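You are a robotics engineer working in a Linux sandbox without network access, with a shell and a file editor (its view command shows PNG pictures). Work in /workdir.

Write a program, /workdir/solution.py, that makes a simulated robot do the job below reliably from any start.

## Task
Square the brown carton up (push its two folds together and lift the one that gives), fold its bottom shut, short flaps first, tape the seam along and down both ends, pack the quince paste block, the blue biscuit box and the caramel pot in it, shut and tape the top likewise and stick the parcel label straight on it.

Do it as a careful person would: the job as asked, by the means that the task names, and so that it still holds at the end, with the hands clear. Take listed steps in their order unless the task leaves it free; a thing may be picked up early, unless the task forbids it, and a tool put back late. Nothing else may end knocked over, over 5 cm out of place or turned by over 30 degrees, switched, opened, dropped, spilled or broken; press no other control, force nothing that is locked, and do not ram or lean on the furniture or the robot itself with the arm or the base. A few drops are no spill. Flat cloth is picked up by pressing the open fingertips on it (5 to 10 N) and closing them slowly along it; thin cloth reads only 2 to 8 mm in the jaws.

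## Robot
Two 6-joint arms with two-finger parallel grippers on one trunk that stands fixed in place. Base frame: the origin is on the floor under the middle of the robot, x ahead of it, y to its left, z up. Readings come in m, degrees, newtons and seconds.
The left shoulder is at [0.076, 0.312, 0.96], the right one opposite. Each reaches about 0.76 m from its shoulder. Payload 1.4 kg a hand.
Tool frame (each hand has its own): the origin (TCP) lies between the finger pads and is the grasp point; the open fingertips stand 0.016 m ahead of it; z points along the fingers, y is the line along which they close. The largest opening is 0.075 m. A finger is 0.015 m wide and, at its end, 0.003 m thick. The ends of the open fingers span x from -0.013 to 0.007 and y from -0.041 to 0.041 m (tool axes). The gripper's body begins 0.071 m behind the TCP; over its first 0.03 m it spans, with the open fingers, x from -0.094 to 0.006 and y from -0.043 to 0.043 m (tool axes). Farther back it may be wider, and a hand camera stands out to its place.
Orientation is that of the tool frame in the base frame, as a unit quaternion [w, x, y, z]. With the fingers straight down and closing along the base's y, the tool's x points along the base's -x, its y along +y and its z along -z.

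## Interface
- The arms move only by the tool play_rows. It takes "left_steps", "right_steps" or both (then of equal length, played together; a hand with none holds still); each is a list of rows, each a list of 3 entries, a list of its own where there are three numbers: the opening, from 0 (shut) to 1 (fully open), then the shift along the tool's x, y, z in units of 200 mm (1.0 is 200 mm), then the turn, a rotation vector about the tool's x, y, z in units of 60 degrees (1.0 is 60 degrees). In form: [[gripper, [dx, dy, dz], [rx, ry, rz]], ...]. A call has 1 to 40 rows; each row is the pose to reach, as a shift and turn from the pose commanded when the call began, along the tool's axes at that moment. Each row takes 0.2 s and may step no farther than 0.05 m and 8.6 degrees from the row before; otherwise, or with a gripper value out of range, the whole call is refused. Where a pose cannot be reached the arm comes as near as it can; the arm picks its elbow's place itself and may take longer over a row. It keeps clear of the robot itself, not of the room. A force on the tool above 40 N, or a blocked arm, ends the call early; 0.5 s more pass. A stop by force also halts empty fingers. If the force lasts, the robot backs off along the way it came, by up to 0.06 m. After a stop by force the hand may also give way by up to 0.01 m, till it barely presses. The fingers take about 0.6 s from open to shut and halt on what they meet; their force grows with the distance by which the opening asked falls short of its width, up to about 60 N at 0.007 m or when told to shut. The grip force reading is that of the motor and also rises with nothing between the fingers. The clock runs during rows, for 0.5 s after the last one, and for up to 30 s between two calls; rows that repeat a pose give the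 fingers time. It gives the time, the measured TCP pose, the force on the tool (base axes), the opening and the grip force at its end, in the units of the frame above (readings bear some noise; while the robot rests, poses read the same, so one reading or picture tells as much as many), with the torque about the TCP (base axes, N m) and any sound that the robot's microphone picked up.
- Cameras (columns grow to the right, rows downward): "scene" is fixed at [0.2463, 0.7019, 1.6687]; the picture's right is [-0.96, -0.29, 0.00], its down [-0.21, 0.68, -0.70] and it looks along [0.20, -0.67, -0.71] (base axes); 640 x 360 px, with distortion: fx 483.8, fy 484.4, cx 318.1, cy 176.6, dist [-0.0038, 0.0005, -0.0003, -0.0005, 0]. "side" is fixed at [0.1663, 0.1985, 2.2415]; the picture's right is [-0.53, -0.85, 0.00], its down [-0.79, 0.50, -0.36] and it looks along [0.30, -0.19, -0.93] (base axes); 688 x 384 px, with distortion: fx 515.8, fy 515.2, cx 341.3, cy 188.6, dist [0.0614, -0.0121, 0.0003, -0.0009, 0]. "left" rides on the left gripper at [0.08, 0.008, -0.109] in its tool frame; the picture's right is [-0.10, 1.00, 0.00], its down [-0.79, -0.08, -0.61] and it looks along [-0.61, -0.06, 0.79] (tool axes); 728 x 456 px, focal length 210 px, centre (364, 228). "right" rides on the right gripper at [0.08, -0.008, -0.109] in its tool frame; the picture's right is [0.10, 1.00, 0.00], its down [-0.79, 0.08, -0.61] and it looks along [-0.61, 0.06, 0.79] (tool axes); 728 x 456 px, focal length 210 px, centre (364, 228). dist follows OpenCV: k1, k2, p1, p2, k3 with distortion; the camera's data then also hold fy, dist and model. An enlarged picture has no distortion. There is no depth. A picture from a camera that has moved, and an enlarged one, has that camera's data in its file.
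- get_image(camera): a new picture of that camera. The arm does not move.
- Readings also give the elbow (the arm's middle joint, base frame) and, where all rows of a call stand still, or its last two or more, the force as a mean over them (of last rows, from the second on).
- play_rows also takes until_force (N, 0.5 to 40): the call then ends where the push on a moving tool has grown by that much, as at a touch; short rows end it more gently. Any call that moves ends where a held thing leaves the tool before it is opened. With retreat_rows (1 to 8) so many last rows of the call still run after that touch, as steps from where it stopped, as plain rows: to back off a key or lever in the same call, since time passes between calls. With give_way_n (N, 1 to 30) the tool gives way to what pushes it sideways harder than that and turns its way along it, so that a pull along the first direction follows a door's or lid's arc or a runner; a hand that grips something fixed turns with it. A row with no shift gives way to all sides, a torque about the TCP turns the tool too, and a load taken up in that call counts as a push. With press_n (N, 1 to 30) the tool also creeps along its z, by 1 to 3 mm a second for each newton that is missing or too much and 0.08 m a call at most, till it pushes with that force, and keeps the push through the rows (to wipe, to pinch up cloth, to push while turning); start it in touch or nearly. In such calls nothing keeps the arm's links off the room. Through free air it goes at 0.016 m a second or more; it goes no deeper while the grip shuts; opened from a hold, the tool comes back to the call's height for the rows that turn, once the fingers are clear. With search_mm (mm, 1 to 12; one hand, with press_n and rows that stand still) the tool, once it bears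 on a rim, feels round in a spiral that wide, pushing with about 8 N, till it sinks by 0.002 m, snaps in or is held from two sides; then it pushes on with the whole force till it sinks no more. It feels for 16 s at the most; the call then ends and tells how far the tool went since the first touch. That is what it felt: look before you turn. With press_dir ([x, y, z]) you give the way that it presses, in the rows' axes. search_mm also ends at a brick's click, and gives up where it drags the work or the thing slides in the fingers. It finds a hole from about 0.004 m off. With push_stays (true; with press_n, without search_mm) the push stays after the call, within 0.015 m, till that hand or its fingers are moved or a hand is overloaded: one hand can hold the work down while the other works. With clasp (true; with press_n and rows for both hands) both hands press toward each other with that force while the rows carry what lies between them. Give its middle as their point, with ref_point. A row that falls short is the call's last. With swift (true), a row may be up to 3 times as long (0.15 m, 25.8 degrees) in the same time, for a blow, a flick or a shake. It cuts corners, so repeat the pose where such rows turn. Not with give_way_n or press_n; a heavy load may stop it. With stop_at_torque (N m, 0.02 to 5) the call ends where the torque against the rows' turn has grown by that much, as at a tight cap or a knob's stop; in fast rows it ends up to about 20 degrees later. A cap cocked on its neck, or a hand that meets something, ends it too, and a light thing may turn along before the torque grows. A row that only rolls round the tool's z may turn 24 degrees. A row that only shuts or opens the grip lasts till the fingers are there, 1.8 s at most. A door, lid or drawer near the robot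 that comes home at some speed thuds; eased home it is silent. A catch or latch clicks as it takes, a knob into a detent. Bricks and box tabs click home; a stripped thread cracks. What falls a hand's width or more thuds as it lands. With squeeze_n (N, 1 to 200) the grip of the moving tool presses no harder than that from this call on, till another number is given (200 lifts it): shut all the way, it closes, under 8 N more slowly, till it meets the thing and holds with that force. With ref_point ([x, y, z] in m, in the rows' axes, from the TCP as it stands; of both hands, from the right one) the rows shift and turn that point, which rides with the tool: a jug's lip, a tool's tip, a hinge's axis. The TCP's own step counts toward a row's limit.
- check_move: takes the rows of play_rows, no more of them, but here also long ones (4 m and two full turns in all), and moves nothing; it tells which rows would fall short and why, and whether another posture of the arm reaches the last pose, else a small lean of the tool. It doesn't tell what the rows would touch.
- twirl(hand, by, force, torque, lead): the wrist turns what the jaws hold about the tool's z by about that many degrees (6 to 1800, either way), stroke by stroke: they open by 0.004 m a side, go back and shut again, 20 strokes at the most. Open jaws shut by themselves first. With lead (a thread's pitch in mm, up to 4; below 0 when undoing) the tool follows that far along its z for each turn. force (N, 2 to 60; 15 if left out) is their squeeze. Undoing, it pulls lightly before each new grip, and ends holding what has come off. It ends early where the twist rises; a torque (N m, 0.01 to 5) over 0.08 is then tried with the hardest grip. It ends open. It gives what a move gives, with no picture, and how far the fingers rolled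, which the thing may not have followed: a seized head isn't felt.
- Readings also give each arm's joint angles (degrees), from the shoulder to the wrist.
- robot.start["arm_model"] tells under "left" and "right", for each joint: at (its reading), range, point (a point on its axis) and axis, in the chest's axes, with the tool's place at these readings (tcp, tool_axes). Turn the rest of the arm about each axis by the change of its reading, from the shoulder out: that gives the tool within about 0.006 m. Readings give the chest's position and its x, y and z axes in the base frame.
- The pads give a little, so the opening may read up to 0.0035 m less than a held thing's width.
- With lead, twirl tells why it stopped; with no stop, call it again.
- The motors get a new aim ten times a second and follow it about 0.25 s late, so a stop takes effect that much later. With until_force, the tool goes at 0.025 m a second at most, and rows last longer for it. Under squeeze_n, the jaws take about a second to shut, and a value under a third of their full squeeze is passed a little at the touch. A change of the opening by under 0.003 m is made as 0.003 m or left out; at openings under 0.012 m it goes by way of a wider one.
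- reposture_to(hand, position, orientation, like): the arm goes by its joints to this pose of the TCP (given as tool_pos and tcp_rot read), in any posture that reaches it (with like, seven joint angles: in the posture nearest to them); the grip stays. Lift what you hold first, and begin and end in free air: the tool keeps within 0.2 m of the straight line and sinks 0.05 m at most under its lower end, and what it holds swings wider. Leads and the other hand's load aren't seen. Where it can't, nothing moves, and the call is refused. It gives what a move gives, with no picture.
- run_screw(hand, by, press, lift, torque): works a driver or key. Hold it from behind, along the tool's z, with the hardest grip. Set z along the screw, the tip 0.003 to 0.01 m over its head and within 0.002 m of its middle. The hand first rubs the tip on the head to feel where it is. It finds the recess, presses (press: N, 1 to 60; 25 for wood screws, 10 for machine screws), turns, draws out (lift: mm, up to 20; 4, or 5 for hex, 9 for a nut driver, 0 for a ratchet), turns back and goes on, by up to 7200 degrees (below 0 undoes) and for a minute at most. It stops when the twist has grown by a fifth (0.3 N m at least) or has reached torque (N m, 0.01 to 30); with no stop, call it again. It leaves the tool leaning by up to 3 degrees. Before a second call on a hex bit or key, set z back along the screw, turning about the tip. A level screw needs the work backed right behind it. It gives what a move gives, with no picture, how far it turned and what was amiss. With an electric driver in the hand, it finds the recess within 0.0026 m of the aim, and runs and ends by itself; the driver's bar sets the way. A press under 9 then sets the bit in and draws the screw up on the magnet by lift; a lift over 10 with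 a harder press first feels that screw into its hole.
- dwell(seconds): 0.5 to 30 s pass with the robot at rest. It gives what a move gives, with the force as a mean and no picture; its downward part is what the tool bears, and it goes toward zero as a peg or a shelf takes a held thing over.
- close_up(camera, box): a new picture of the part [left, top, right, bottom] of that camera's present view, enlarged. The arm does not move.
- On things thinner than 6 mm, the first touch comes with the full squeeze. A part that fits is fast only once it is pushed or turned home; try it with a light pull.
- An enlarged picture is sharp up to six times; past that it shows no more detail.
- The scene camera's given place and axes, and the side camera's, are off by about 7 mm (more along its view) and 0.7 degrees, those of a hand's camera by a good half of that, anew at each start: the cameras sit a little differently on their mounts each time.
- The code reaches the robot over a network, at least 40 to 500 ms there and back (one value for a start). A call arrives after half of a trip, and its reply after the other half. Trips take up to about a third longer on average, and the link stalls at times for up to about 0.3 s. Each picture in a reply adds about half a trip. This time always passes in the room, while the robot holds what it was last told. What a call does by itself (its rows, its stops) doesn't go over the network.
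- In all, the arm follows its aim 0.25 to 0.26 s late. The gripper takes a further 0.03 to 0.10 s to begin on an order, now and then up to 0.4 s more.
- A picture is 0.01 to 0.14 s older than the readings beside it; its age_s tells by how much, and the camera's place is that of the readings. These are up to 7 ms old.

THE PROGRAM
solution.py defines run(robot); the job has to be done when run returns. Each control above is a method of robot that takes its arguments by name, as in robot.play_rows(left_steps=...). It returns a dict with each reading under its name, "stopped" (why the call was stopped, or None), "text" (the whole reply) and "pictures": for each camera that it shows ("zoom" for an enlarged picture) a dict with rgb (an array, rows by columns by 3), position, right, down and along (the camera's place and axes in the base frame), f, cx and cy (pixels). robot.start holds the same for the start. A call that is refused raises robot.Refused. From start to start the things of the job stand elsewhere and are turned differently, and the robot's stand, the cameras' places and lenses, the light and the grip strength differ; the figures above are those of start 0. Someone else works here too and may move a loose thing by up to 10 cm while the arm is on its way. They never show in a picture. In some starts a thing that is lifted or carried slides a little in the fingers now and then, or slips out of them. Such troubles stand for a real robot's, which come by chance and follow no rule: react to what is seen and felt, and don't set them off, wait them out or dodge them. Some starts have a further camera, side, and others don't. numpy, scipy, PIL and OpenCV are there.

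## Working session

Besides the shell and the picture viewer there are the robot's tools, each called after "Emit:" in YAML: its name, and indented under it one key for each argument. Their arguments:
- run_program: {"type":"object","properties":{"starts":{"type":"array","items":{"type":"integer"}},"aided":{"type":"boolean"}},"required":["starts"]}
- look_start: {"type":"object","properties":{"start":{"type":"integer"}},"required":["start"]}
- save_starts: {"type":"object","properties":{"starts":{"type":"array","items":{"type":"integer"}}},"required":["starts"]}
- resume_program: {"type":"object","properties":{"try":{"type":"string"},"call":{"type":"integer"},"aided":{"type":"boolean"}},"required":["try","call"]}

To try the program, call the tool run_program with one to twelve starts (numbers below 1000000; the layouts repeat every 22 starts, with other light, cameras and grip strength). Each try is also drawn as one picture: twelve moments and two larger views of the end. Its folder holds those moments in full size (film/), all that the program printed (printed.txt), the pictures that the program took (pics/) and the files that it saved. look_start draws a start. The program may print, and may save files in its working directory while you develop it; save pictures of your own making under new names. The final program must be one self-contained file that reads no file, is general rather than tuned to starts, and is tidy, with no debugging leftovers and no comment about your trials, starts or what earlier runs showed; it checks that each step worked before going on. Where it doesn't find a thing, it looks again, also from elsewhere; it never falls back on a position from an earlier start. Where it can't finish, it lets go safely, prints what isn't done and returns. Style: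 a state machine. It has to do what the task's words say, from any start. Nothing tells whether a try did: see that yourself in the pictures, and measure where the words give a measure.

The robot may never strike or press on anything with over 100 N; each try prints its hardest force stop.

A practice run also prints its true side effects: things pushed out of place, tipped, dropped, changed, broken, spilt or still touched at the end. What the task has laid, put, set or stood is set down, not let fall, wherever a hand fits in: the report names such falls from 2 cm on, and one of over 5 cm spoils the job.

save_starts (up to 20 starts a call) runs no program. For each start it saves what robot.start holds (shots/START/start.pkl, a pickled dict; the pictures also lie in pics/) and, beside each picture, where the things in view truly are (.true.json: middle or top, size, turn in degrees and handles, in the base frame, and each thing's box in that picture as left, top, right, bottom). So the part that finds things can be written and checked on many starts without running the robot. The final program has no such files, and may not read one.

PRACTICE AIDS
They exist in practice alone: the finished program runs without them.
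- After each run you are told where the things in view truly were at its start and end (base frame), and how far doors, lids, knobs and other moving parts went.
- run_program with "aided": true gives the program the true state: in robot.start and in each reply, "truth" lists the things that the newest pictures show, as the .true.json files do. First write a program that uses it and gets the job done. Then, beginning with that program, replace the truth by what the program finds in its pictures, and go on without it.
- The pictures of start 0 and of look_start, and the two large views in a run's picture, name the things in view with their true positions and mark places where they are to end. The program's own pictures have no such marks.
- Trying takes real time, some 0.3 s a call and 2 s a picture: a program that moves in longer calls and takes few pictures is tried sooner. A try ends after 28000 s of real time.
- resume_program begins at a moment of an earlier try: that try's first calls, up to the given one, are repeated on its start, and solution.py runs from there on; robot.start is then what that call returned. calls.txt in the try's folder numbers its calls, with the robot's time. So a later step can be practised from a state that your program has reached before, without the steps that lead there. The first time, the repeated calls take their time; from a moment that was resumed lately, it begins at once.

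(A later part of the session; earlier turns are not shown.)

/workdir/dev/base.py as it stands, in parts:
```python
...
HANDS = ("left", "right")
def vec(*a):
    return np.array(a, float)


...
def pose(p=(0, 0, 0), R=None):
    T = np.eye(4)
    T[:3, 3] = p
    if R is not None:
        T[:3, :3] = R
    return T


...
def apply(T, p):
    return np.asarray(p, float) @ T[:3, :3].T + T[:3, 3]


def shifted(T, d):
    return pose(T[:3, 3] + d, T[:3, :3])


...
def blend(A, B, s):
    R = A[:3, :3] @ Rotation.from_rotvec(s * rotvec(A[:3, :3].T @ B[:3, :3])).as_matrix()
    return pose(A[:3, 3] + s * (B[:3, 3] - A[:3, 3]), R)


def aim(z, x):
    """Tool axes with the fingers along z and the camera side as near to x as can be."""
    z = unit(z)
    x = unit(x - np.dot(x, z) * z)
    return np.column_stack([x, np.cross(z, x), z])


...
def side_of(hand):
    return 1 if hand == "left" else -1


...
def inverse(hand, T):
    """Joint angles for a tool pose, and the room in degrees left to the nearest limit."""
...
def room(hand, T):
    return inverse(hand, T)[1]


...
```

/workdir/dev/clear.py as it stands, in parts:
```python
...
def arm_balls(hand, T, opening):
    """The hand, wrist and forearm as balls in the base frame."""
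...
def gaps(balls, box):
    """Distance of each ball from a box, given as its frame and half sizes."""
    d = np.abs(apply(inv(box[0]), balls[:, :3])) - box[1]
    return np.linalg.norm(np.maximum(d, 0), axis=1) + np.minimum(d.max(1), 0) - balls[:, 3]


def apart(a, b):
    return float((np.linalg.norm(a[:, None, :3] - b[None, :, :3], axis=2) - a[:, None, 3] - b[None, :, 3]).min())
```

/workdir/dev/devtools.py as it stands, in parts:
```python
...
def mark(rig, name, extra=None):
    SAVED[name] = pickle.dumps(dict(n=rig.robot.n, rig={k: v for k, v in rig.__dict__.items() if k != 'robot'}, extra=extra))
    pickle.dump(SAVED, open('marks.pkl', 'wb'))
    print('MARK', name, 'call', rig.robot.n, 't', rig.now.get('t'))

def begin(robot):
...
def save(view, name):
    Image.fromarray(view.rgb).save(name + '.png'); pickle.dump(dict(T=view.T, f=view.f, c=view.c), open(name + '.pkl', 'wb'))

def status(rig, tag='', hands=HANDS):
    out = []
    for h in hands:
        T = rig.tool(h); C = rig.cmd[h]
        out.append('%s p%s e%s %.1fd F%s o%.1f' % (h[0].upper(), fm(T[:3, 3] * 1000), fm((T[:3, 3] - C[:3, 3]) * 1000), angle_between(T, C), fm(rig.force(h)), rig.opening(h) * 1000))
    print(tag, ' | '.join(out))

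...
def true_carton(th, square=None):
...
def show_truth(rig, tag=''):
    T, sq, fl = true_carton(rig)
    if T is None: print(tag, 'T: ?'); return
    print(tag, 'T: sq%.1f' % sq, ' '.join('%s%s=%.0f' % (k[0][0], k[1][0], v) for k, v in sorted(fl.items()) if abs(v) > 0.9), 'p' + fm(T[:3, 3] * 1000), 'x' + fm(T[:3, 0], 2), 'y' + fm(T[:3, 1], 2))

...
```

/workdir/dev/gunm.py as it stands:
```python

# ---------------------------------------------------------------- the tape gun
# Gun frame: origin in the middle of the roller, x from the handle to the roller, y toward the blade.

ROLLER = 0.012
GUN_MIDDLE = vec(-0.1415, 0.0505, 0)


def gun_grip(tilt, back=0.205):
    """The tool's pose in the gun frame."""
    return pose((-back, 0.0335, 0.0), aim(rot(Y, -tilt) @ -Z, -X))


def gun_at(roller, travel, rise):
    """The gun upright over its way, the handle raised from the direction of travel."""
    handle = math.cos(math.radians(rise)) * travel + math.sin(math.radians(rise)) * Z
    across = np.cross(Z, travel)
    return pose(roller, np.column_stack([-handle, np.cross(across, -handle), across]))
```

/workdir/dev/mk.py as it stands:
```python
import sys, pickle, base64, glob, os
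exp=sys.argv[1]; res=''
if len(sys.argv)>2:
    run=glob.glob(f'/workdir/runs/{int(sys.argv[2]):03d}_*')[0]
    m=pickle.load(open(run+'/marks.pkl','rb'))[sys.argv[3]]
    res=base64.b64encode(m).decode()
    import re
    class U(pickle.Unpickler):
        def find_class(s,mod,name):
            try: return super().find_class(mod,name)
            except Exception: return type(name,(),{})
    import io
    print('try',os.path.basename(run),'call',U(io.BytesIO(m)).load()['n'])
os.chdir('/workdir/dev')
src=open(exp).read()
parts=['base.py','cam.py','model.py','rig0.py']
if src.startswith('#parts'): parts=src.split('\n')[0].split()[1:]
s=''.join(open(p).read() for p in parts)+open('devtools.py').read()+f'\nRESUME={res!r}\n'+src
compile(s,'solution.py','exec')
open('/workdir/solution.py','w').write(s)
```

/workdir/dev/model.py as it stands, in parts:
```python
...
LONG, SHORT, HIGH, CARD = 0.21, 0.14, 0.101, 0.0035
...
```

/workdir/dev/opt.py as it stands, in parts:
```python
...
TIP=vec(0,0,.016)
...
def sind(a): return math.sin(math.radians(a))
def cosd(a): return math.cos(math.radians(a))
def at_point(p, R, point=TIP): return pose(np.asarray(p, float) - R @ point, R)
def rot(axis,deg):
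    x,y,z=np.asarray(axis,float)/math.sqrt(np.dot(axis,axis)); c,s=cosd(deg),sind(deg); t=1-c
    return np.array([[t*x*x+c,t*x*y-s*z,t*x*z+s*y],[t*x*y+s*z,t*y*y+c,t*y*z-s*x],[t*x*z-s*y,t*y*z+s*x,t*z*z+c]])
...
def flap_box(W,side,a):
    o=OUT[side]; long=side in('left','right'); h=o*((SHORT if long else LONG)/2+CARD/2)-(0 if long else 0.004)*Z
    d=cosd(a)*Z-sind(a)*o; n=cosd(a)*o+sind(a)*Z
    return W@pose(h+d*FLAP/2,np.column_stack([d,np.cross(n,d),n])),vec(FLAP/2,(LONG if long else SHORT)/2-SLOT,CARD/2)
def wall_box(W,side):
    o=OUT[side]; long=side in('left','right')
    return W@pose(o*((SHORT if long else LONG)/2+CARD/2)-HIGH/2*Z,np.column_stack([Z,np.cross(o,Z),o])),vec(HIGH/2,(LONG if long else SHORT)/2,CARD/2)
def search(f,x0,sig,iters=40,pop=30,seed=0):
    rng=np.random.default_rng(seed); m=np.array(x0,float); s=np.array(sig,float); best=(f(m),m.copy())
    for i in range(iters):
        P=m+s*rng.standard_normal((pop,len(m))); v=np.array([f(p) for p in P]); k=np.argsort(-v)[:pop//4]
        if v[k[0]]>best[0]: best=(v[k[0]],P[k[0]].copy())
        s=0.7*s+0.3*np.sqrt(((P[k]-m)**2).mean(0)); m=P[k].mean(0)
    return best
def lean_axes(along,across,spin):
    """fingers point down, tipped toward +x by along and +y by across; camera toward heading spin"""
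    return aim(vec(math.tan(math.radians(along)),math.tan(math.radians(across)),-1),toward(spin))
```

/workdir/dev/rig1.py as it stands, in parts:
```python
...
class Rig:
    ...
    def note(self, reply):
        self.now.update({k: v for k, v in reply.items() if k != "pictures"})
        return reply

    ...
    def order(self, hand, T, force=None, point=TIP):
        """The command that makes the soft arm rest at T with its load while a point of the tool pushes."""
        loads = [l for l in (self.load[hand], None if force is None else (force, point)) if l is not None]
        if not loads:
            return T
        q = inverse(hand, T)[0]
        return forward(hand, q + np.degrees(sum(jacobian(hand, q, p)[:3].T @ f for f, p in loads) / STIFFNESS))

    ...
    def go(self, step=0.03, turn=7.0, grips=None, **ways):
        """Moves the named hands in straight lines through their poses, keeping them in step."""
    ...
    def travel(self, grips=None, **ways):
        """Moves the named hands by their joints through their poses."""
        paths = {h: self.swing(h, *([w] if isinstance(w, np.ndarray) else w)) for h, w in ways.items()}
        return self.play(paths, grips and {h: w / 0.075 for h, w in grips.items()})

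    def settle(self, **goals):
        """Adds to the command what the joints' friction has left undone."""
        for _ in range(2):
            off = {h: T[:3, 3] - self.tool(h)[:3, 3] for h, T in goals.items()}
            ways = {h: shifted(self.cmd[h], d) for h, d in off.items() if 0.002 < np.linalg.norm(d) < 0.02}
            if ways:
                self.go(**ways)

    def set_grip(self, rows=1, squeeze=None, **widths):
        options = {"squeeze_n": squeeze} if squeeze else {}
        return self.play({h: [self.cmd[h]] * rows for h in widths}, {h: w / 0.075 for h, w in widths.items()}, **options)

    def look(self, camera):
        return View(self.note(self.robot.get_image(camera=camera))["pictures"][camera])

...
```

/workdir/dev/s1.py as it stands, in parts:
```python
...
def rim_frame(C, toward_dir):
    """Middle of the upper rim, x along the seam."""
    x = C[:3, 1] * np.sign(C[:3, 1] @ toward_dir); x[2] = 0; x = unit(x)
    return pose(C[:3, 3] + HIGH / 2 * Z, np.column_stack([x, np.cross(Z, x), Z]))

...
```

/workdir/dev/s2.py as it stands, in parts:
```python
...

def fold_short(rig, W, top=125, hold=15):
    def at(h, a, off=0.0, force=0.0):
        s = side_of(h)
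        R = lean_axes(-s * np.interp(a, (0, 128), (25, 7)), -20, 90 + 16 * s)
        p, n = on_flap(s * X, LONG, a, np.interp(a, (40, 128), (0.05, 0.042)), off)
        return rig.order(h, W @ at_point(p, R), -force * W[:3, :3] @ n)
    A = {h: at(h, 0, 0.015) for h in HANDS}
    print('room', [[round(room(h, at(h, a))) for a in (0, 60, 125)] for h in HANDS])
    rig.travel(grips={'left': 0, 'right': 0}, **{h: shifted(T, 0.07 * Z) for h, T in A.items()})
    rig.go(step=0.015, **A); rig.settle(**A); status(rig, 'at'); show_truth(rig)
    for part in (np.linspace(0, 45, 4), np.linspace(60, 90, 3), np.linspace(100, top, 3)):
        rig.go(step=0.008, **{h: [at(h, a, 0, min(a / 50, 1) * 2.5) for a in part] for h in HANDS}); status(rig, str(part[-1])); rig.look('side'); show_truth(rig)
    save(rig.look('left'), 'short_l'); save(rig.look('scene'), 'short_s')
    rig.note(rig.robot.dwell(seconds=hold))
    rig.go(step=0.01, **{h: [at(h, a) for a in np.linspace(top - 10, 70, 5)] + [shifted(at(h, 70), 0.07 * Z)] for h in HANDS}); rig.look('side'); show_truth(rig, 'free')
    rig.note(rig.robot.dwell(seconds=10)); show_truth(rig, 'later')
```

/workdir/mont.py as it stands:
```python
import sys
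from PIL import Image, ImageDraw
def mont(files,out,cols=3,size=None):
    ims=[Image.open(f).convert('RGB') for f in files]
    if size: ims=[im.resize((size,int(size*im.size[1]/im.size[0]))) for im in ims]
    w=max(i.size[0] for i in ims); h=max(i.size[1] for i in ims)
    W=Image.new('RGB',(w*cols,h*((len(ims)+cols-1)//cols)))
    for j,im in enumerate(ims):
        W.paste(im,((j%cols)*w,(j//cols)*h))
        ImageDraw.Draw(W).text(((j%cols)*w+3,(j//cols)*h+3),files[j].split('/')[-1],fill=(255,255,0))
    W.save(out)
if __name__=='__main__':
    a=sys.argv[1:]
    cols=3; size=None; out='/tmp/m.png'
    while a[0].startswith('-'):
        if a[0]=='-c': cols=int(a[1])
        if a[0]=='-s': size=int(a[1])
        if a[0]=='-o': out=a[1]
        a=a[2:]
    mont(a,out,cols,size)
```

Emit:
resume_program:
  try: "020_start13"
  call: 20
  aided: true

```text
start 13: the program ran to its end; ended at 137 s after 31 calls; force stops 0; side effects: none; picture: runs/022_start13/film.png
truly, at the start (base frame, m): brown carton middle [0.475, -0.08, 0.742], turned -90.0 degrees; quince paste block middle [0.361, 0.182, 0.758], turned -178.0 degrees; brown carton inside top [0.43, -0.08, 0.813], turned -90.0 degrees; blue biscuit box middle [0.61, 0.275, 0.761], turned -114.0 degrees; caramel pot middle [0.45, 0.358, 0.764], turned 125.0 degrees; parcel label middle [0.665, 0.11, 0.815], turned -90.0 degrees; brown carton front bottom flap middle [0.389, -0.08, 0.742], turned to 0.0 degrees (shut 90.0, open 0.0); brown carton left bottom flap middle [0.393, -0.045, 0.748], turned to 0.0 degrees (shut 90.0, open 0.0); brown carton back bottom flap middle [0.389, -0.22, 0.751], turned to 0.0 degrees (shut 90.0, open 0.0); brown carton right bottom flap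 middle [0.393, -0.255, 0.744], turned to -0.0 degrees (shut 90.0, open 0.0); brown carton left wall middle [0.475, -0.045, 0.748], turned to 2.0 degrees (shut 90.0, open 0.0); brown carton back wall middle [0.475, -0.22, 0.751], turned to 178.0 degrees (shut 90.0, open 0.0); brown carton right wall middle [0.475, -0.255, 0.744], turned to 2.0 degrees (shut 90.0, open 0.0); brown carton left top flap middle [0.557, -0.045, 0.748], turned to 0.0 degrees (shut 90.0, open 0.0); brown carton front top flap middle [0.561, -0.08, 0.742], turned to 0.0 degrees (shut 90.0, open 0.0); brown carton back top flap middle [0.561, -0.22, 0.751], turned to 0.0 degrees (shut 90.0, open 0.0)
truly, at the end (base frame, m): brown carton middle [0.372, -0.046, 0.861], turned -112.0 degrees; quince paste block middle [0.361, 0.182, 0.758], turned -178.0 degrees; brown carton inside top [0.438, -0.073, 0.906], turned -112.0 degrees; blue biscuit box middle [0.61, 0.275, 0.761], turned -114.0 degrees; caramel pot middle [0.45, 0.358, 0.764], turned 125.0 degrees; parcel label middle [0.665, 0.11, 0.815], turned -90.0 degrees; brown carton left bottom flap middle [0.465, -0.004, 0.924], turned to 63.2 degrees (shut 90.0, open 0.0); brown carton right bottom flap middle [0.411, -0.143, 0.922], turned to 66.8 degrees (shut 90.0, open 0.0); brown carton front bottom flap middle [0.372, -0.046, 0.948], turned to 0.6 degrees (shut 90.0, open 0.0); brown carton back bottom flap middle [0.505, -0.102, 0.948], turned to -1.5 degrees (shut 90.0, open 0.0); brown carton left wall middle [0.478, 0.025, 0.861], turned to 88.8 degrees (shut 90.0, open 0.0); brown carton right wall middle [0.399, -0.173, 0.861], turned to 88.8 degrees (shut 90.0, open 0.0); brown carton back wall middle [0.504, -0.102, 0.861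], turned to 91.2 degrees (shut 90.0, open 0.0); brown carton left top flap middle [0.478, 0.025, 0.779], turned to -0.0 degrees (shut 90.0, open 0.0); brown carton right top flap middle [0.398, -0.173, 0.779], turned to -0.0 degrees (shut 90.0, open 0.0); brown carton front top flap middle [0.372, -0.046, 0.775], turned to 0.4 degrees (shut 90.0, open 0.0)
truly, parts that move: brown carton front bottom flap turns from 90 (shut) to 0 (open) degrees: 0 at the start, 0 to 0.6 on the way, 0.6 at the end; brown carton left bottom flap turns from 90 (shut) to 0 (open) degrees: 0 at the start, 0 to 106.2 on the way, 63.2 at the end; brown carton back bottom flap turns from 90 (shut) to 0 (open) degrees: 0 at the start, -13 to 0 on the way, -1.5 at the end; brown carton right bottom flap turns from 90 (shut) to 0 (open) degrees: -0 at the start, -0 to 111.8 on the way, 66.8 at the end; brown carton left wall turns from 90 (shut) to 0 (open) degrees: 2 at the start, 2 to 135 on the way, 88.8 at the end; brown carton back wall turns from 90 (shut) to 0 (open) degrees: 178 at the start, 45 to 178 on the way, 91.2 at the end; brown carton right wall turns from 90 (shut) to 0 (open) degrees: 2 at the start, 2 to 135 on the way, 88.8 at the end; brown carton left top flap turns from 90 (shut) to 0 (open) degrees: 0 at the start, 0 to 0 on the way, -0 at the end
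room [18, 21, 24, 31, 44, 55, 60, 44, 29, 15, -31]
at R p(385,-62,883) e(1,1,-1) 0.2d F(0,2,-4) o45.0
pinched R p(387,-61,904) e(3,1,8) 2.1d F(2,-1,-1) o3.2
 T: sq90.6 bb=-11 ft=3 p(463,-74,819) x(1.00,-0.00,-0.07) y(0.00,1.00,-0.00)
 T: sq90.2 ft=1 p(441,-75,896) x(0.69,-0.08,-0.72) y(0.10,1.00,-0.01)
   [call 31 play_rows] right hand out of reach, approached as far as the arm can: row 10 (row 10: joint 4 at its end (1 is at the shoulder); short by 0.006 m and 3.0 degrees)
 T: sq90.0 bb=-2 ft=1 p(431,-77,901) x(-0.13,0.01,-0.99) y(0.35,0.94,-0.04)
down R p(515,-90,946) e(1,3,2) 0.9d F(5,1,2) o3.0
 T: sq89.8 bb=-2 ft=1 p(439,-72,866) x(-0.05,0.00,-1.00) y(0.37,0.93,-0.02)
free T: sq89.6 bb=-2 ft=1 p(437,-73,861) x(-0.00,-0.00,-1.00) y(0.37,0.93,-0.00)
MARK turned call 35 t 91.3
room [[24, 29, 36], [49, 47, 49]]
at L p(481,53,970) e(-1,1,-2) 0.6d F(2,-2,1) o0.0 | R p(385,-193,972) e(-0,3,3) 0.6d F(-2,-0,0) o0.5
 T: sq89.6 bb=-2 ft=1 p(437,-73,861) x(-0.00,-0.00,-1.00) y(0.37,0.93,-0.00)
45.0 L p(469,17,962) e(13,19,7) 3.8d F(-1,5,1) o0.0 | R p(401,-148,962) e(-2,-8,4) 1.4d F(-5,-4,1) o0.3
 T: sq89.1 bb=-2 lb=32 rb=39 p(439,-73,861) x(0.00,-0.00,-1.00) y(0.37,0.93,-0.00)
90.0 L p(460,-3,932) e(8,2,17) 2.5d F(0,1,3) o0.0 | R p(408,-130,932) e(7,5,15) 3.0d F(0,-0,4) o0.3
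 T: sq89.1 bb=-2 lb=77 rb=81 p(439,-73,861) x(0.00,-0.00,-1.00) y(0.37,0.93,-0.00)
125.0 L p(462,-1,909) e(4,-9,17) 3.5d F(4,-2,3) o0.0 | R p(408,-132,908) e(13,15,16) 5.3d F(-1,0,3) o0.3
 T: sq89.1 bb=-2 lb=106 rb=112 p(439,-73,861) x(-0.00,-0.00,-1.00) y(0.37,0.93,-0.00)
free T: sq88.8 bb=-2 lb=63 rb=67 p(439,-73,861) x(0.00,-0.00,-1.00) y(0.37,0.93,-0.00)
later T: sq88.8 bb=-2 lb=63 rb=67 p(439,-73,861) x(0.00,-0.00,-1.00) y(0.37,0.93,-0.00)
MARK short call 51 t 136.9
```

```bash
cd /workdir && python3 mont.py -c 2 -s 700 runs/022_start13/short_l.png runs/022_start13/short_s.png
```

```text
(no output)
```

View /tmp/m.png

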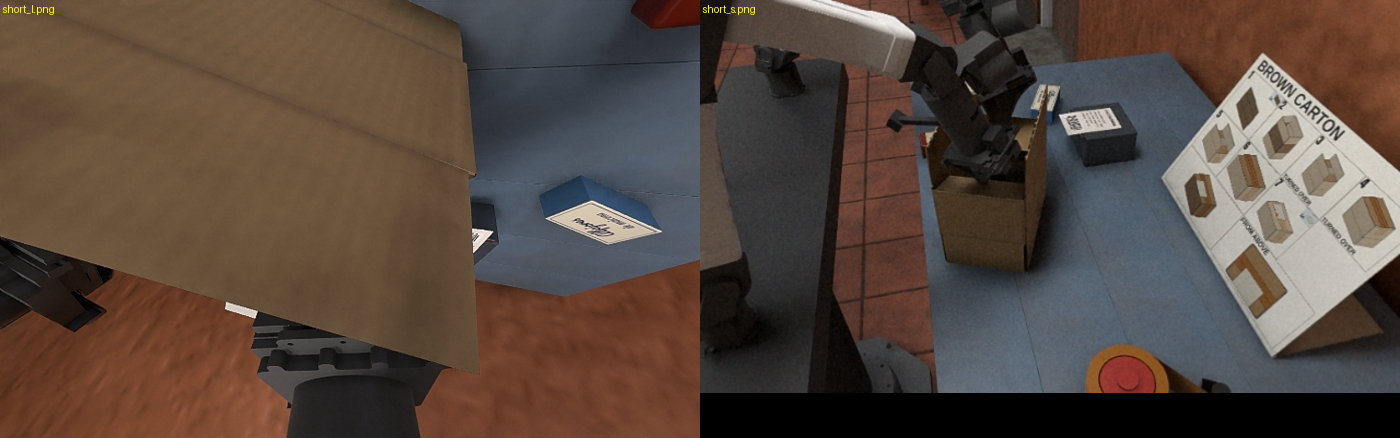

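```bash
cd /workdir/dev && cat > /tmp/o1.py <<'EOF'
exec(open('/workdir/dev/opt.py').read())
def on_flap(out, reach, a, rho, off=0.0):
    normal = cosd(a) * out + sind(a) * Z
    hinge = out * (reach / 2 + CARD / 2) - (0.004 if reach == LONG else 0) * Z
    return hinge + rho * (cosd(a) * Z - sind(a) * out) + (0.004 + off) * normal, normal
# long flaps at W, symmetric, closed fingers
for zr in (0.9125,0.845):
  W=pose((0.46,-0.2,zr),rot(Z,-12))
  def poses(x,a):
    out={}
    for i,h in enumerate(HANDS):
        s=side_of(h); al,ac0,ac1,sp,dx=x[5*i:5*i+5]
        p,n=on_flap(s*Y,SHORT,a,np.interp(a,(40,90),(0.052,0.045)))
        out[h]=W@at_point(p+dx*X/1000,lean_axes(al,-s*np.interp(a,(0,90),(ac0,ac1)),sp))
    return out
  def f(x,show=False):
    sc=[]
    for a in (0,45,90):
        P=poses(x,a); B={h:arm_balls(h,P[h],0) for h in HANDS}
        r=[room(h,P[h]) for h in HANDS]; ap=apart(B['left'],B['right'])*1000
        cl=[]
        for h in HANDS:
            b=B[h]; far=np.linalg.norm(b[:,:3]-apply(P[h],TIP),axis=1)>0.02
            cl.append(min(gaps(b[far],flap_box(W,s,a)).min() for s in('left','right'))*1000)
        if show: print(a,np.round(r),round(ap),np.round(cl))
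        sc+= [min(r)/15,ap/60,min(cl)/7]
    return min(sc)+0.1*np.mean(np.minimum(sc,1.5))-abs(x[4]-x[9])/100-max(0,abs(x[4])-20)/50
  v,x=search(f,[25,45,35,140,0,15,45,35,200,0],[10,10,10,30,5,10,10,10,30,5],iters=25)
  print(zr,round(v,2),np.round(x)); f(x,True)
EOF
python3 /tmp/o1.py
```

```text
0.9125 0.96 [ 34.  70.  52. 147.   3.  20.  66.  55. 198.   2.]
0 [34. 21.] 150 [10.  9.]
45 [39. 28.] 74 [16. 13.]
90 [38. 35.] 50 [7. 7.]
0.845 0.96 [ 31.  67.  49. 157.  -2.  10.  69.  47. 193.  -2.]
0 [37. 19.] 150 [10.  9.]
45 [45. 30.] 74 [15. 11.]
90 [43. 42.] 50 [8. 8.]
```

```bash
cd /workdir/dev && python3 - <<'EOF'
s=open('s2.py').read()
s=s[:s.index('def fold_short')]+'''def fold_pair(rig, W, at, stages, hold, back):
    A = {h: at(h, 0, 0.015) for h in HANDS}
    print('room', [[round(room(h, at(h, a))) for a in (0, 60, stages[-1][-1])] for h in HANDS])
    rig.travel(grips={'left': 0, 'right': 0}, **{h: shifted(T, 0.07 * Z) for h, T in A.items()})
    rig.go(step=0.015, **A); rig.settle(**A)
    for part in stages:
        rig.go(step=0.008, **{h: [at(h, a, 0, 1) for a in part] for h in HANDS}); status(rig, str(part[-1])); rig.look('side'); show_truth(rig)
    rig.note(rig.robot.dwell(seconds=hold)); show_truth(rig, 'held'); save(rig.look('scene'), 'held%d' % back)
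    rig.go(step=0.01, **{h: [at(h, a) for a in np.linspace(stages[-1][-1] - 10, back, 5)] + [shifted(at(h, back), 0.07 * Z)] for h in HANDS}); rig.look('side'); show_truth(rig, 'free')

def fold_short(rig, W, top=138, hold=15):
    def at(h, a, off=0.0, force=0.0):
        s = side_of(h)
        R = lean_axes(-s * np.interp(a, (0, 128), (25, 7)), -20, 90 + 16 * s)
        p, n = on_flap(s * X, LONG, a, np.interp(a, (40, 128), (0.05, 0.045)), off)
        return rig.order(h, W @ at_point(p, R), -force * min(a / 45, 1) * 6 * W[:3, :3] @ n)
    fold_pair(rig, W, at, (np.linspace(0, 90, 7), np.linspace(100, top, 4)), hold, 80)

def fold_long(rig, W, hold=15):
    def at(h, a, off=0.0, force=0.0):
        s = side_of(h)
        R = lean_axes(24 + 8 * s, -s * np.interp(a, (0, 90), (66, 51)), 172 - 22 * s)
        p, n = on_flap(s * Y, SHORT, a, np.interp(a, (40, 90), (0.052, 0.045)), off)
        return rig.order(h, W @ at_point(p, R), -force * min(a / 45, 1) * 8 * W[:3, :3] @ n)
    fold_pair(rig, W, at, (np.linspace(0, 45, 4), np.linspace(60, 95, 4)), hold, 30)

def carry_by_flap(rig, W, goal):
    G = pose((0, -0.072, 0.035), lean_axes(38, 0, 180))
    A = W @ G
    print('room', [round(room('right', blend(W, goal, s) @ G)) for s in (0, .5, 1)])
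    rig.travel(right=A @ pose(-0.09 * Z), grips={'right': 0.04})
    rig.go(step=0.015, right=A); rig.settle(right=A)
    rig.set_grip(rows=2, squeeze=25, right=0); status(rig, 'pinched', ['right'])
    rig.go(step=0.02, turn=6, right=[blend(W, goal, s) @ G for s in np.linspace(0.1, 1, 10)]); rig.settle(right=goal @ G)
    rig.set_grip(right=0.03, rows=2); rig.go(right=rig.cmd['right'] @ pose(-0.09 * Z)); rig.look('side'); show_truth(rig, 'carried')
'''
open('s2.py','w').write(s)
EOF
cat > e14.py <<'EOF'
#parts base.py cam.py model.py gunm.py rig1.py s1.py s2.py
def run(robot):
    rig,_=begin(robot)
    rig.look('side'); C,sq,_=true_carton(rig); W=rim_frame(C,Y)
    fold_short(rig,W); mark(rig,'short')
    rig.travel(left=pose((0.35,0.2,1.0),aim(-Z,-X)))
    C,sq,_=true_carton(rig); W=rim_frame(C,Y)
    carry_by_flap(rig,W,pose((0.46,-0.2,W[2,3]),rot(Z,-12))); mark(rig,'carried')
    C,sq,_=true_carton(rig); W=rim_frame(C,X)
    fold_long(rig,W); mark(rig,'long')
EOF
python3 mk.py e14.py 22 turned
```

```text
try 022_start13 call 35
```

Emit:
resume_program:
  try: "022_start13"
  call: 35
  aided: true

```text
start 13: the program ran to its end; ended at 184 s after 36 calls; force stops 0; side effects: none; picture: runs/023_start13/film.png
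truly, at the start (base frame, m): brown carton middle [0.475, -0.08, 0.742], turned -90.0 degrees; quince paste block middle [0.361, 0.182, 0.758], turned -178.0 degrees; brown carton inside top [0.43, -0.08, 0.813], turned -90.0 degrees; blue biscuit box middle [0.61, 0.275, 0.761], turned -114.0 degrees; caramel pot middle [0.45, 0.358, 0.764], turned 125.0 degrees; parcel label middle [0.665, 0.11, 0.815], turned -90.0 degrees; brown carton front bottom flap middle [0.389, -0.08, 0.742], turned to 0.0 degrees (shut 90.0, open 0.0); brown carton left bottom flap middle [0.393, -0.045, 0.748], turned to 0.0 degrees (shut 90.0, open 0.0); brown carton back bottom flap middle [0.389, -0.22, 0.751], turned to 0.0 degrees (shut 90.0, open 0.0); brown carton right bottom flap middle [0.393, -0.255, 0.744], turned to -0.0 degrees (shut 90.0, open 0.0); brown carton left wall middle [0.475, -0.045, 0.748], turned to 2.0 degrees (shut 90.0, open 0.0); brown carton back wall middle [0.475, -0.22, 0.751], turned to 178.0 degrees (shut 90.0, open 0.0); brown carton right wall middle [0.475, -0.255, 0.744], turned to 2.0 degrees (shut 90.0, open 0.0); brown carton left top flap middle [0.557, -0.045, 0.748], turned to 0.0 degrees (shut 90.0, open 0.0); brown carton front top flap middle [0.561, -0.08, 0.742], turned to 0.0 degrees (shut 90.0, open 0.0); brown carton back top flap middle [0.561, -0.22, 0.751], turned to 0.0 degrees (shut 90.0, open 0.0)
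truly, at the end (base frame, m): brown carton middle [0.461, -0.174, 0.861], turned 169.0 degrees; quince paste block middle [0.361, 0.182, 0.758], turned -178.0 degrees; brown carton inside top [0.447, -0.244, 0.906], turned 169.0 degrees; blue biscuit box middle [0.61, 0.275, 0.761], turned -114.0 degrees; caramel pot middle [0.45, 0.358, 0.764], turned 125.0 degrees; parcel label middle [0.665, 0.11, 0.815], turned -90.0 degrees; brown carton front bottom flap middle [0.46, -0.175, 0.948], turned to 1.9 degrees (shut 90.0, open 0.0); brown carton back bottom flap middle [0.432, -0.285, 0.934], turned to 53.2 degrees (shut 90.0, open 0.0); brown carton left bottom flap middle [0.514, -0.256, 0.91], turned to 86.9 degrees (shut 90.0, open 0.0); brown carton right bottom flap middle [0.373, -0.231, 0.909], turned to 89.1 degrees (shut 90.0, open 0.0); brown carton back wall middle [0.426, -0.313, 0.861], turned to 92.7 degrees (shut 90.0, open 0.0); brown carton left wall middle [0.548, -0.265, 0.861], turned to 87.3 degrees (shut 90.0, open 0.0); brown carton right wall middle [0.339, -0.223, 0.861], turned to 87.3 degrees (shut 90.0, open 0.0); brown carton back top flap middle [0.426, -0.313, 0.775], turned to 1.3 degrees (shut 90.0, open 0.0); brown carton front top flap middle [0.461, -0.174, 0.775], turned to -0.1 degrees (shut 90.0, open 0.0); brown carton left top flap middle [0.548, -0.265, 0.779], turned to -0.0 degrees (shut 90.0, open 0.0)
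truly, parts that move: brown carton front bottom flap turns from 90 (shut) to 0 (open) degrees: 0 at the start, 0 to 6.3 on the way, 1.9 at the end; brown carton left bottom flap turns from 90 (shut) to 0 (open) degrees: 0 at the start, 0 to 138.8 on the way, 86.9 at the end; brown carton back bottom flap turns from 90 (shut) to 0 (open) degrees: 0 at the start, -13 to 90.3 on the way, 53.2 at the end; brown carton right bottom flap turns from 90 (shut) to 0 (open) degrees: -0 at the start, -0 to 147.1 on the way, 89.1 at the end; brown carton left wall turns from 90 (shut) to 0 (open) degrees: 2 at the start, 2 to 92.4 on the way, 87.3 at the end; brown carton back wall turns from 90 (shut) to 0 (open) degrees: 178 at the start, 87.6 to 178 on the way, 92.7 at the end; brown carton right wall turns from 90 (shut) to 0 (open) degrees: 2 at the start, 2 to 92.4 on the way, 87.3 at the end; brown carton left top flap turns from 90 (shut) to 0 (open) degrees: 0 at the start, 0 to 0 on the way, -0 at the end
room [[24, 29, 38], [49, 47, 51]]
90.0 L p(457,-5,919) e(11,-5,19) 4.2d F(-0,1,5) o0.0 | R p(408,-129,924) e(16,9,19) 5.0d F(0,0,5) o0.3
 T: sq88.2 bb=-2 ft=3 lb=94 rb=91 p(436,-72,861) x(-0.00,-0.00,-1.00) y(0.36,0.93,-0.00)
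138.0 L p(463,10,886) e(1,-23,15) 5.0d F(0,-3,2) o0.0 | R p(399,-147,887) e(23,23,15) 7.5d F(2,3,4) o0.2
 T: sq88.4 bb=-2 ft=3 lb=139 rb=147 p(435,-72,861) x(-0.00,0.00,-1.00) y(0.36,0.93,-0.00)
held T: sq88.4 bb=-2 ft=3 lb=139 rb=147 p(435,-72,861) x(-0.00,0.00,-1.00) y(0.36,0.93,0.00)
free T: sq88.3 bb=-2 ft=2 lb=84 rb=89 p(437,-72,861) x(0.00,-0.00,-1.00) y(0.36,0.93,0.00)
MARK short call 48 t 126.8
room [42, 61, 60]
pinched R p(503,-97,945) e(-0,2,2) 0.9d F(-1,-0,1) o2.9
carried T: sq87.9 bb=-1 bt=1 ft=1 lb=84 rb=89 p(461,-194,861) x(0.00,0.00,-1.00) y(0.97,-0.23,0.00)
MARK carried call 59 t 147.7
room [[37, 35, 36], [22, 34, 40]]
45.0 L p(479,-118,927) e(35,32,4) 6.5d F(2,10,2) o0.0 | R p(448,-250,948) e(7,-14,6) 3.5d F(-4,-5,3) o0.0
 T: sq87.6 bb=51 bt=6 fb=6 lb=85 rb=89 p(458,-205,861) x(0.00,0.00,-1.00) y(0.98,-0.21,0.00)
95.0 L p(450,-126,857) e(2,1,2) 0.7d F(2,-1,1) o0.0 | R p(445,-233,917) e(7,12,29) 6.0d F(2,-1,9) o0.0
 T: sq87.2 bb=90 fb=2 lb=90 rb=90 p(448,-228,861) x(-0.00,0.00,-1.00) y(0.98,-0.19,-0.00)
held T: sq87.2 bb=90 fb=2 lb=90 rb=90 p(448,-228,861) x(-0.00,0.00,-1.00) y(0.98,-0.19,-0.00)
free T: sq87.3 bb=53 bt=1 fb=2 lb=87 rb=89 p(447,-244,861) x(-0.00,-0.00,-1.00) y(0.98,-0.20,-0.00)
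MARK long call 71 t 183.4
```

```bash
cd /workdir/dev
cat >> opt.py <<'EOF'
def on_flap(out, reach, a, rho, off=0.0):
    normal = cosd(a) * out + sind(a) * Z
    hinge = out * (reach / 2 + CARD / 2) - (0.004 if reach == LONG else 0) * Z
    return hinge + rho * (cosd(a) * Z - sind(a) * out) + (0.004 + off) * normal, normal
EOF
cat > /tmp/o2.py <<'EOF'
exec(open('/workdir/dev/opt.py').read())
BAR=vec(-0.0525,0,-0.0275)
for zr in (0.9125,0.845):
 for seam in (60,70):
  W=pose((0.44,-0.08,zr),rot(Z,seam))
  L=W@at_point((0,-0.02,0),aim((-cosd(43),0,-sind(43)),Z),BAR)
  print('bar room',round(room('left',L)),np.round(inverse('left',L)[0]))
  BL=arm_balls('left',L,0)
  def P(x,a):
    p,n=on_flap(Y,SHORT,a,np.interp(a,(40,90),(0.055,0.045)))
    return W@at_point(p+x[4]*X/1000,lean_axes(x[0],-np.interp(a,(0,90),(x[1],x[2])),x[3]))
  def f(x,show=False):
    sc=[]
    for a in (0,45,90):
        T=P(x,a); b=arm_balls('right',T,0); r=room('right',T); ap=apart(b,BL)*1000 if a<60 else 99
        far=np.linalg.norm(b[:,:3]-apply(T,TIP),axis=1)>0.02
        cl=min(gaps(b[far],flap_box(W,'left',a)).min(),gaps(b[far],flap_box(W,'right',0)).min(),gaps(b[far],wall_box(W,'left')).min())*1000
        if show: print('  ',a,round(r),round(ap),round(cl))
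        sc+=[r/20,ap/70,cl/7]
    return min(sc)+0.1*np.mean(np.minimum(sc,1.5))-max(0,abs(x[4])-35)/50
  v,x=search(f,[30,50,35,120,-30],[10,10,10,30,5],iters=25)
  print(zr,seam,round(v,2),np.round(x)); f(x,True)
EOF
python3 /tmp/o2.py
```

```text
bar room -53 [35. 76. 14. 85. 43. 97.]
0.9125 60 0.69 [ 44.  63.  48. 208. -35.]
   0 29 54 14
   45 42 40 15
   90 37 99 5
bar room 7 [ 35.  62.  42.  61.  45. 111.]
0.9125 70 0.69 [ 44.  69.  35. 204. -35.]
   0 31 63 14
   45 34 39 15
   90 34 99 9
bar room -24 [35. 83. 14. 78. 43. 97.]
0.845 60 0.68 [ 41.  60.  47. 208. -35.]
   0 34 57 13
   45 36 39 15
   90 33 99 5
bar room 7 [ 35.  65.  52.  48.  45. 111.]
0.845 70 0.69 [ 37.  66.  27. 208. -35.]
   0 32 63 14
   45 32 39 16
   90 34 99 10
```

```bash
cd /workdir/dev && cat > /tmp/o2.py <<'EOF'
exec(open('/workdir/dev/opt.py').read())
BAR=vec(-0.0525,0,-0.0275)
for bar,oth in (('left','right'),('right','left')):
 s=side_of(bar)
 for zr,seam,spot in ((0.9125,70,(.44,-.08)),(0.845,70,(.44,-.08)),(0.9125,80,(.44,-.04))):
  W=pose((*spot,zr),rot(Z,seam))
  def Lp(x): return W@at_point((0,-0.015,0),rot(Z,x[6])@rot(X,x[5])@aim((-s*cosd(43),0,-sind(43)),Z),BAR)
  def P(x,a):
    p,n=on_flap(Y,SHORT,a,np.interp(a,(40,90),(0.055,0.045)))
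    return W@at_point(p+x[4]*X/1000,lean_axes(x[0],-np.interp(a,(0,90),(x[1],x[2])),x[3]))
  def f(x,show=False):
    L=Lp(x); BL=arm_balls(bar,L,0); rb=room(bar,L)
    cb=min(gaps(BL,flap_box(W,'left',45)).min(),gaps(BL,flap_box(W,'right',0)).min())*1000
    sc=[rb/20,cb/7]
    if show: print('  bar',round(rb),round(cb))
    for a in (0,45,90):
        T=P(x,a); b=arm_balls(oth,T,0); r=room(oth,T); ap=apart(b,BL)*1000 if a<60 else 99
        far=np.linalg.norm(b[:,:3]-apply(T,TIP),axis=1)>0.02
        cl=min(gaps(b[far],flap_box(W,'left',a)).min(),gaps(b[far],flap_box(W,'right',0)).min(),gaps(b[far],wall_box(W,'left')).min())*1000
        if show: print('  ',a,round(r),round(ap),round(cl))
        sc+=[r/20,ap/70,cl/7]
    return min(sc)+0.1*np.mean(np.minimum(sc,1.5))-max(0,abs(x[4])-45)/50-max(0,abs(x[6])-5)/50
  v,x=search(f,[s*40,65,40,90+s*110,-35*s,0,0],[10,10,10,30,5,10,3],iters=25)
  print(bar,zr,seam,round(v,2),np.round(x)); f(x,True)
EOF
python3 /tmp/o2.py
```

```text
left 0.9125 70 -0.39 [ 45.  60.  15. 192. -39.   4.  -3.]
  bar -10 -3
   0 34 67 12
   45 38 36 14
   90 45 99 10
left 0.845 70 -0.11 [ 36.  59.  28. 182. -36.   5.  -5.]
  bar 0 -1
   0 34 66 12
   45 35 36 17
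   90 38 99 12
left 0.9125 80 0.02 [ 31.  59.  17. 207. -33.   6.  -6.]
  bar 7 0
   0 41 67 13
   45 49 35 17
   90 44 99 12
right 0.9125 70 -0.47 [-27.  61.  29.   9.  41.   1.  10.]
  bar -9 -3
   0 43 65 10
   45 54 32 15
   90 57 99 13
right 0.845 70 -0.47 [-24.  60.  30.  -1.  39.   1.  10.]
  bar -9 -3
   0 37 64 10
   45 48 32 15
   90 48 99 12
right 0.9125 80 -0.24 [-21.  82.  25.  21.  37.   3.   8.]
  bar -5 -2
   0 35 64 10
   45 56 34 14
   90 53 99 15
```

```bash
cd /workdir/dev && cat > /tmp/o3.py <<'EOF'
exec(open('/workdir/dev/opt.py').read())
def straddle(h,lam,phi,p,w):
    s=side_of(h); R=rot(X,-phi)@aim((-s*sind(lam),0,-cosd(lam)),s*X)
    return at_point(p,R,vec(0,np.sign(R[1,1])*(w/2+0.0015),0.016))
for zr in (0.9125,0.845):
 for seam,spot in ((70,(.44,-.08)),(80,(.44,-.04)),(60,(.44,-.12)),(45,(.44,-.14)),(70,(.48,-.08))):
  W=pose((*spot,zr),rot(Z,seam)); out=[]
  for lam in (30,40):
   row=[]
   for (a,phi,w,al) in ((0,0,.075,0),(90,0,.075,0),(90,40,.034,40)):
    P={h:W@straddle(h,lam,phi,on_flap(side_of(h)*X,LONG,a,0.045)[0]-0.027*Y,w) for h in HANDS}
    B={h:arm_balls(h,P[h],w) for h in HANDS}
    row.append('%d,%d a%d n%d f%d'%(room('left',P['left']),room('right',P['right']),apart(B['left'],B['right'])*1000,min(gaps(B[h],flap_box(W,'left',0)).min() for h in HANDS)*1000,min(gaps(B[h],flap_box(W,'right',al)).min() for h in HANDS)*1000))
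   print(zr,seam,spot,lam,' | '.join(row))
EOF
python3 /tmp/o3.py
```

```text
0.9125 70 (0.44, -0.08) 30 -194,26 a151 n88 f30 | -162,36 a53 n78 f6 | 40,45 a53 n0 f0
0.9125 70 (0.44, -0.08) 40 -178,33 a189 n89 f30 | -137,46 a91 n78 f7 | 37,38 a91 n0 f0
0.9125 80 (0.44, -0.04) 30 -79,19 a151 n88 f30 | -55,29 a53 n78 f6 | 46,50 a53 n0 f0
0.9125 80 (0.44, -0.04) 40 -53,26 a189 n89 f30 | -22,38 a91 n78 f7 | 43,45 a91 n0 f0
0.9125 60 (0.44, -0.12) 30 -327,31 a151 n88 f29 | -283,41 a53 n78 f6 | 34,41 a53 n0 f0
0.9125 60 (0.44, -0.12) 40 -322,38 a189 n89 f30 | -270,51 a91 n78 f7 | 31,33 a91 n0 f0
0.9125 45 (0.44, -0.14) 30 -494,38 a151 n59 f29 | -422,49 a53 n36 f6 | 20,41 a53 n0 f0
0.9125 45 (0.44, -0.14) 40 -516,48 a189 n59 f30 | -437,58 a91 n29 f7 | 15,32 a91 n0 f0
0.9125 70 (0.48, -0.08) 30 -287,21 a151 n88 f29 | -252,30 a53 n78 f6 | 38,53 a53 n0 f0
0.9125 70 (0.48, -0.08) 40 -273,29 a189 n89 f30 | -230,41 a91 n78 f7 | 35,47 a91 n0 f0
0.845 70 (0.44, -0.08) 30 -129,40 a151 n88 f30 | -109,50 a53 n78 f6 | 40,37 a53 n0 f0
0.845 70 (0.44, -0.08) 40 -116,48 a189 n89 f30 | -88,53 a91 n78 f7 | 37,31 a91 n0 f0
0.845 80 (0.44, -0.04) 30 -3,34 a151 n88 f30 | 7,42 a53 n78 f6 | 46,43 a53 n0 f0
0.845 80 (0.44, -0.04) 40 12,40 a189 n89 f30 | 21,51 a91 n78 f7 | 43,38 a91 n0 f0
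0.845 60 (0.44, -0.12) 30 -262,45 a151 n88 f29 | -231,55 a53 n78 f6 | 34,32 a53 n0 f0
0.845 60 (0.44, -0.12) 40 -261,52 a189 n89 f30 | -221,55 a91 n78 f7 | 31,26 a91 n0 f0
0.845 45 (0.44, -0.14) 30 -429,54 a151 n83 f29 | -370,59 a53 n59 f6 | 20,32 a53 n0 f0
0.845 45 (0.44, -0.14) 40 -455,47 a189 n80 f30 | -389,49 a91 n50 f7 | 15,23 a91 n0 f0
0.845 70 (0.48, -0.08) 30 -222,36 a151 n88 f29 | -199,44 a53 n78 f6 | 38,46 a53 n0 f0
0.845 70 (0.48, -0.08) 40 -212,44 a189 n89 f30 | -181,53 a91 n78 f7 | 35,40 a91 n0 f0
```

```bash
cd /workdir/dev && cat > /tmp/o3.py <<'EOF'
exec(open('/workdir/dev/opt.py').read())
def straddle(h,lam,phi,p,w):
    s=side_of(h); R=rot(X,-phi)@aim((-s*sind(lam),0,-cosd(lam)),s*X)
    return at_point(p,R,vec(0,np.sign(R[1,1])*(w/2+0.0015),0.016))
for zr in (0.9125,):
 for seam,spot in ((70,(.44,-.08)),(80,(.44,-.08)),(90,(.44,-.08)),(80,(.45,-.05)),(90,(.45,-.05))):
  W=pose((*spot,zr),rot(Z,seam)); out=[]
  for lam,p0 in ((35,20),(40,20),(40,25)):
   row=[]
   for (a,phi,w,al,y,off) in ((0,p0,.075,0,-.034,.015),(90,p0,.075,0,-.034,0),(90,42,.03,42,-.034,0),(90,0,.055,90,.028,.006)):
    P={h:W@straddle(h,lam,phi,on_flap(side_of(h)*X,LONG,a,0.045,off)[0]+y*Y,w) for h in HANDS}
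    B={h:arm_balls(h,P[h],w) for h in HANDS}
    row.append('%d,%d a%d n%d f%d'%(room('left',P['left']),room('right',P['right']),apart(B['left'],B['right'])*1000,min(gaps(B[h],flap_box(W,'left',0)).min() for h in HANDS)*1000,min(gaps(B[h],flap_box(W,'right',al)).min() for h in HANDS)*1000))
   print(zr,seam,spot,lam,p0,' | '.join(row))
EOF
python3 /tmp/o3.py
```

```text
0.9125 70 (0.44, -0.08) 35 20 5,51 a201 n75 f33 | 21,62 a73 n55 f15 | 38,40 a73 n0 f1 | 3,47 a73 n23 f2
0.9125 70 (0.44, -0.08) 40 20 6,53 a219 n76 f34 | 24,61 a91 n55 f15 | 37,38 a91 n0 f1 | 8,52 a91 n24 f1
0.9125 70 (0.44, -0.08) 40 25 26,52 a219 n70 f32 | 37,58 a91 n46 f11 | 37,38 a91 n0 f1 | 8,52 a91 n24 f1
0.9125 80 (0.44, -0.08) 35 20 34,43 a201 n75 f33 | 38,52 a73 n55 f15 | 47,43 a73 n0 f1 | 22,38 a73 n23 f2
0.9125 80 (0.44, -0.08) 40 20 36,41 a219 n76 f34 | 42,51 a91 n55 f15 | 46,41 a91 n0 f1 | 27,42 a91 n24 f1
0.9125 80 (0.44, -0.08) 40 25 41,41 a219 n70 f32 | 49,50 a91 n46 f11 | 46,41 a91 n0 f1 | 27,42 a91 n24 f1
0.9125 90 (0.44, -0.08) 35 20 45,32 a201 n75 f33 | 50,42 a73 n55 f15 | 55,41 a73 n0 f1 | 35,28 a73 n23 f2
0.9125 90 (0.44, -0.08) 40 20 49,29 a219 n76 f34 | 54,40 a91 n55 f15 | 55,39 a91 n0 f1 | 41,30 a91 n24 f1
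0.9125 90 (0.44, -0.08) 40 25 52,29 a219 n70 f32 | 59,40 a91 n46 f11 | 55,39 a91 n0 f1 | 41,30 a91 n24 f1
0.9125 80 (0.45, -0.05) 35 20 31,47 a201 n75 f33 | 40,56 a73 n55 f15 | 44,48 a73 n0 f1 | 20,39 a73 n23 f2
0.9125 80 (0.45, -0.05) 40 20 33,46 a219 n76 f34 | 43,55 a91 n55 f15 | 43,45 a91 n0 f1 | 24,44 a91 n24 f1
0.9125 80 (0.45, -0.05) 40 25 37,46 a219 n70 f32 | 45,54 a91 n46 f11 | 43,45 a91 n0 f1 | 24,44 a91 n24 f1
0.9125 90 (0.45, -0.05) 35 20 43,36 a201 n75 f33 | 52,45 a73 n55 f15 | 53,44 a73 n0 f1 | 33,29 a73 n23 f2
0.9125 90 (0.45, -0.05) 40 20 46,34 a219 n76 f34 | 56,44 a91 n55 f15 | 52,42 a91 n0 f1 | 38,32 a91 n24 f1
0.9125 90 (0.45, -0.05) 40 25 48,34 a219 n70 f32 | 55,44 a91 n46 f11 | 52,42 a91 n0 f1 | 38,32 a91 n24 f1
```

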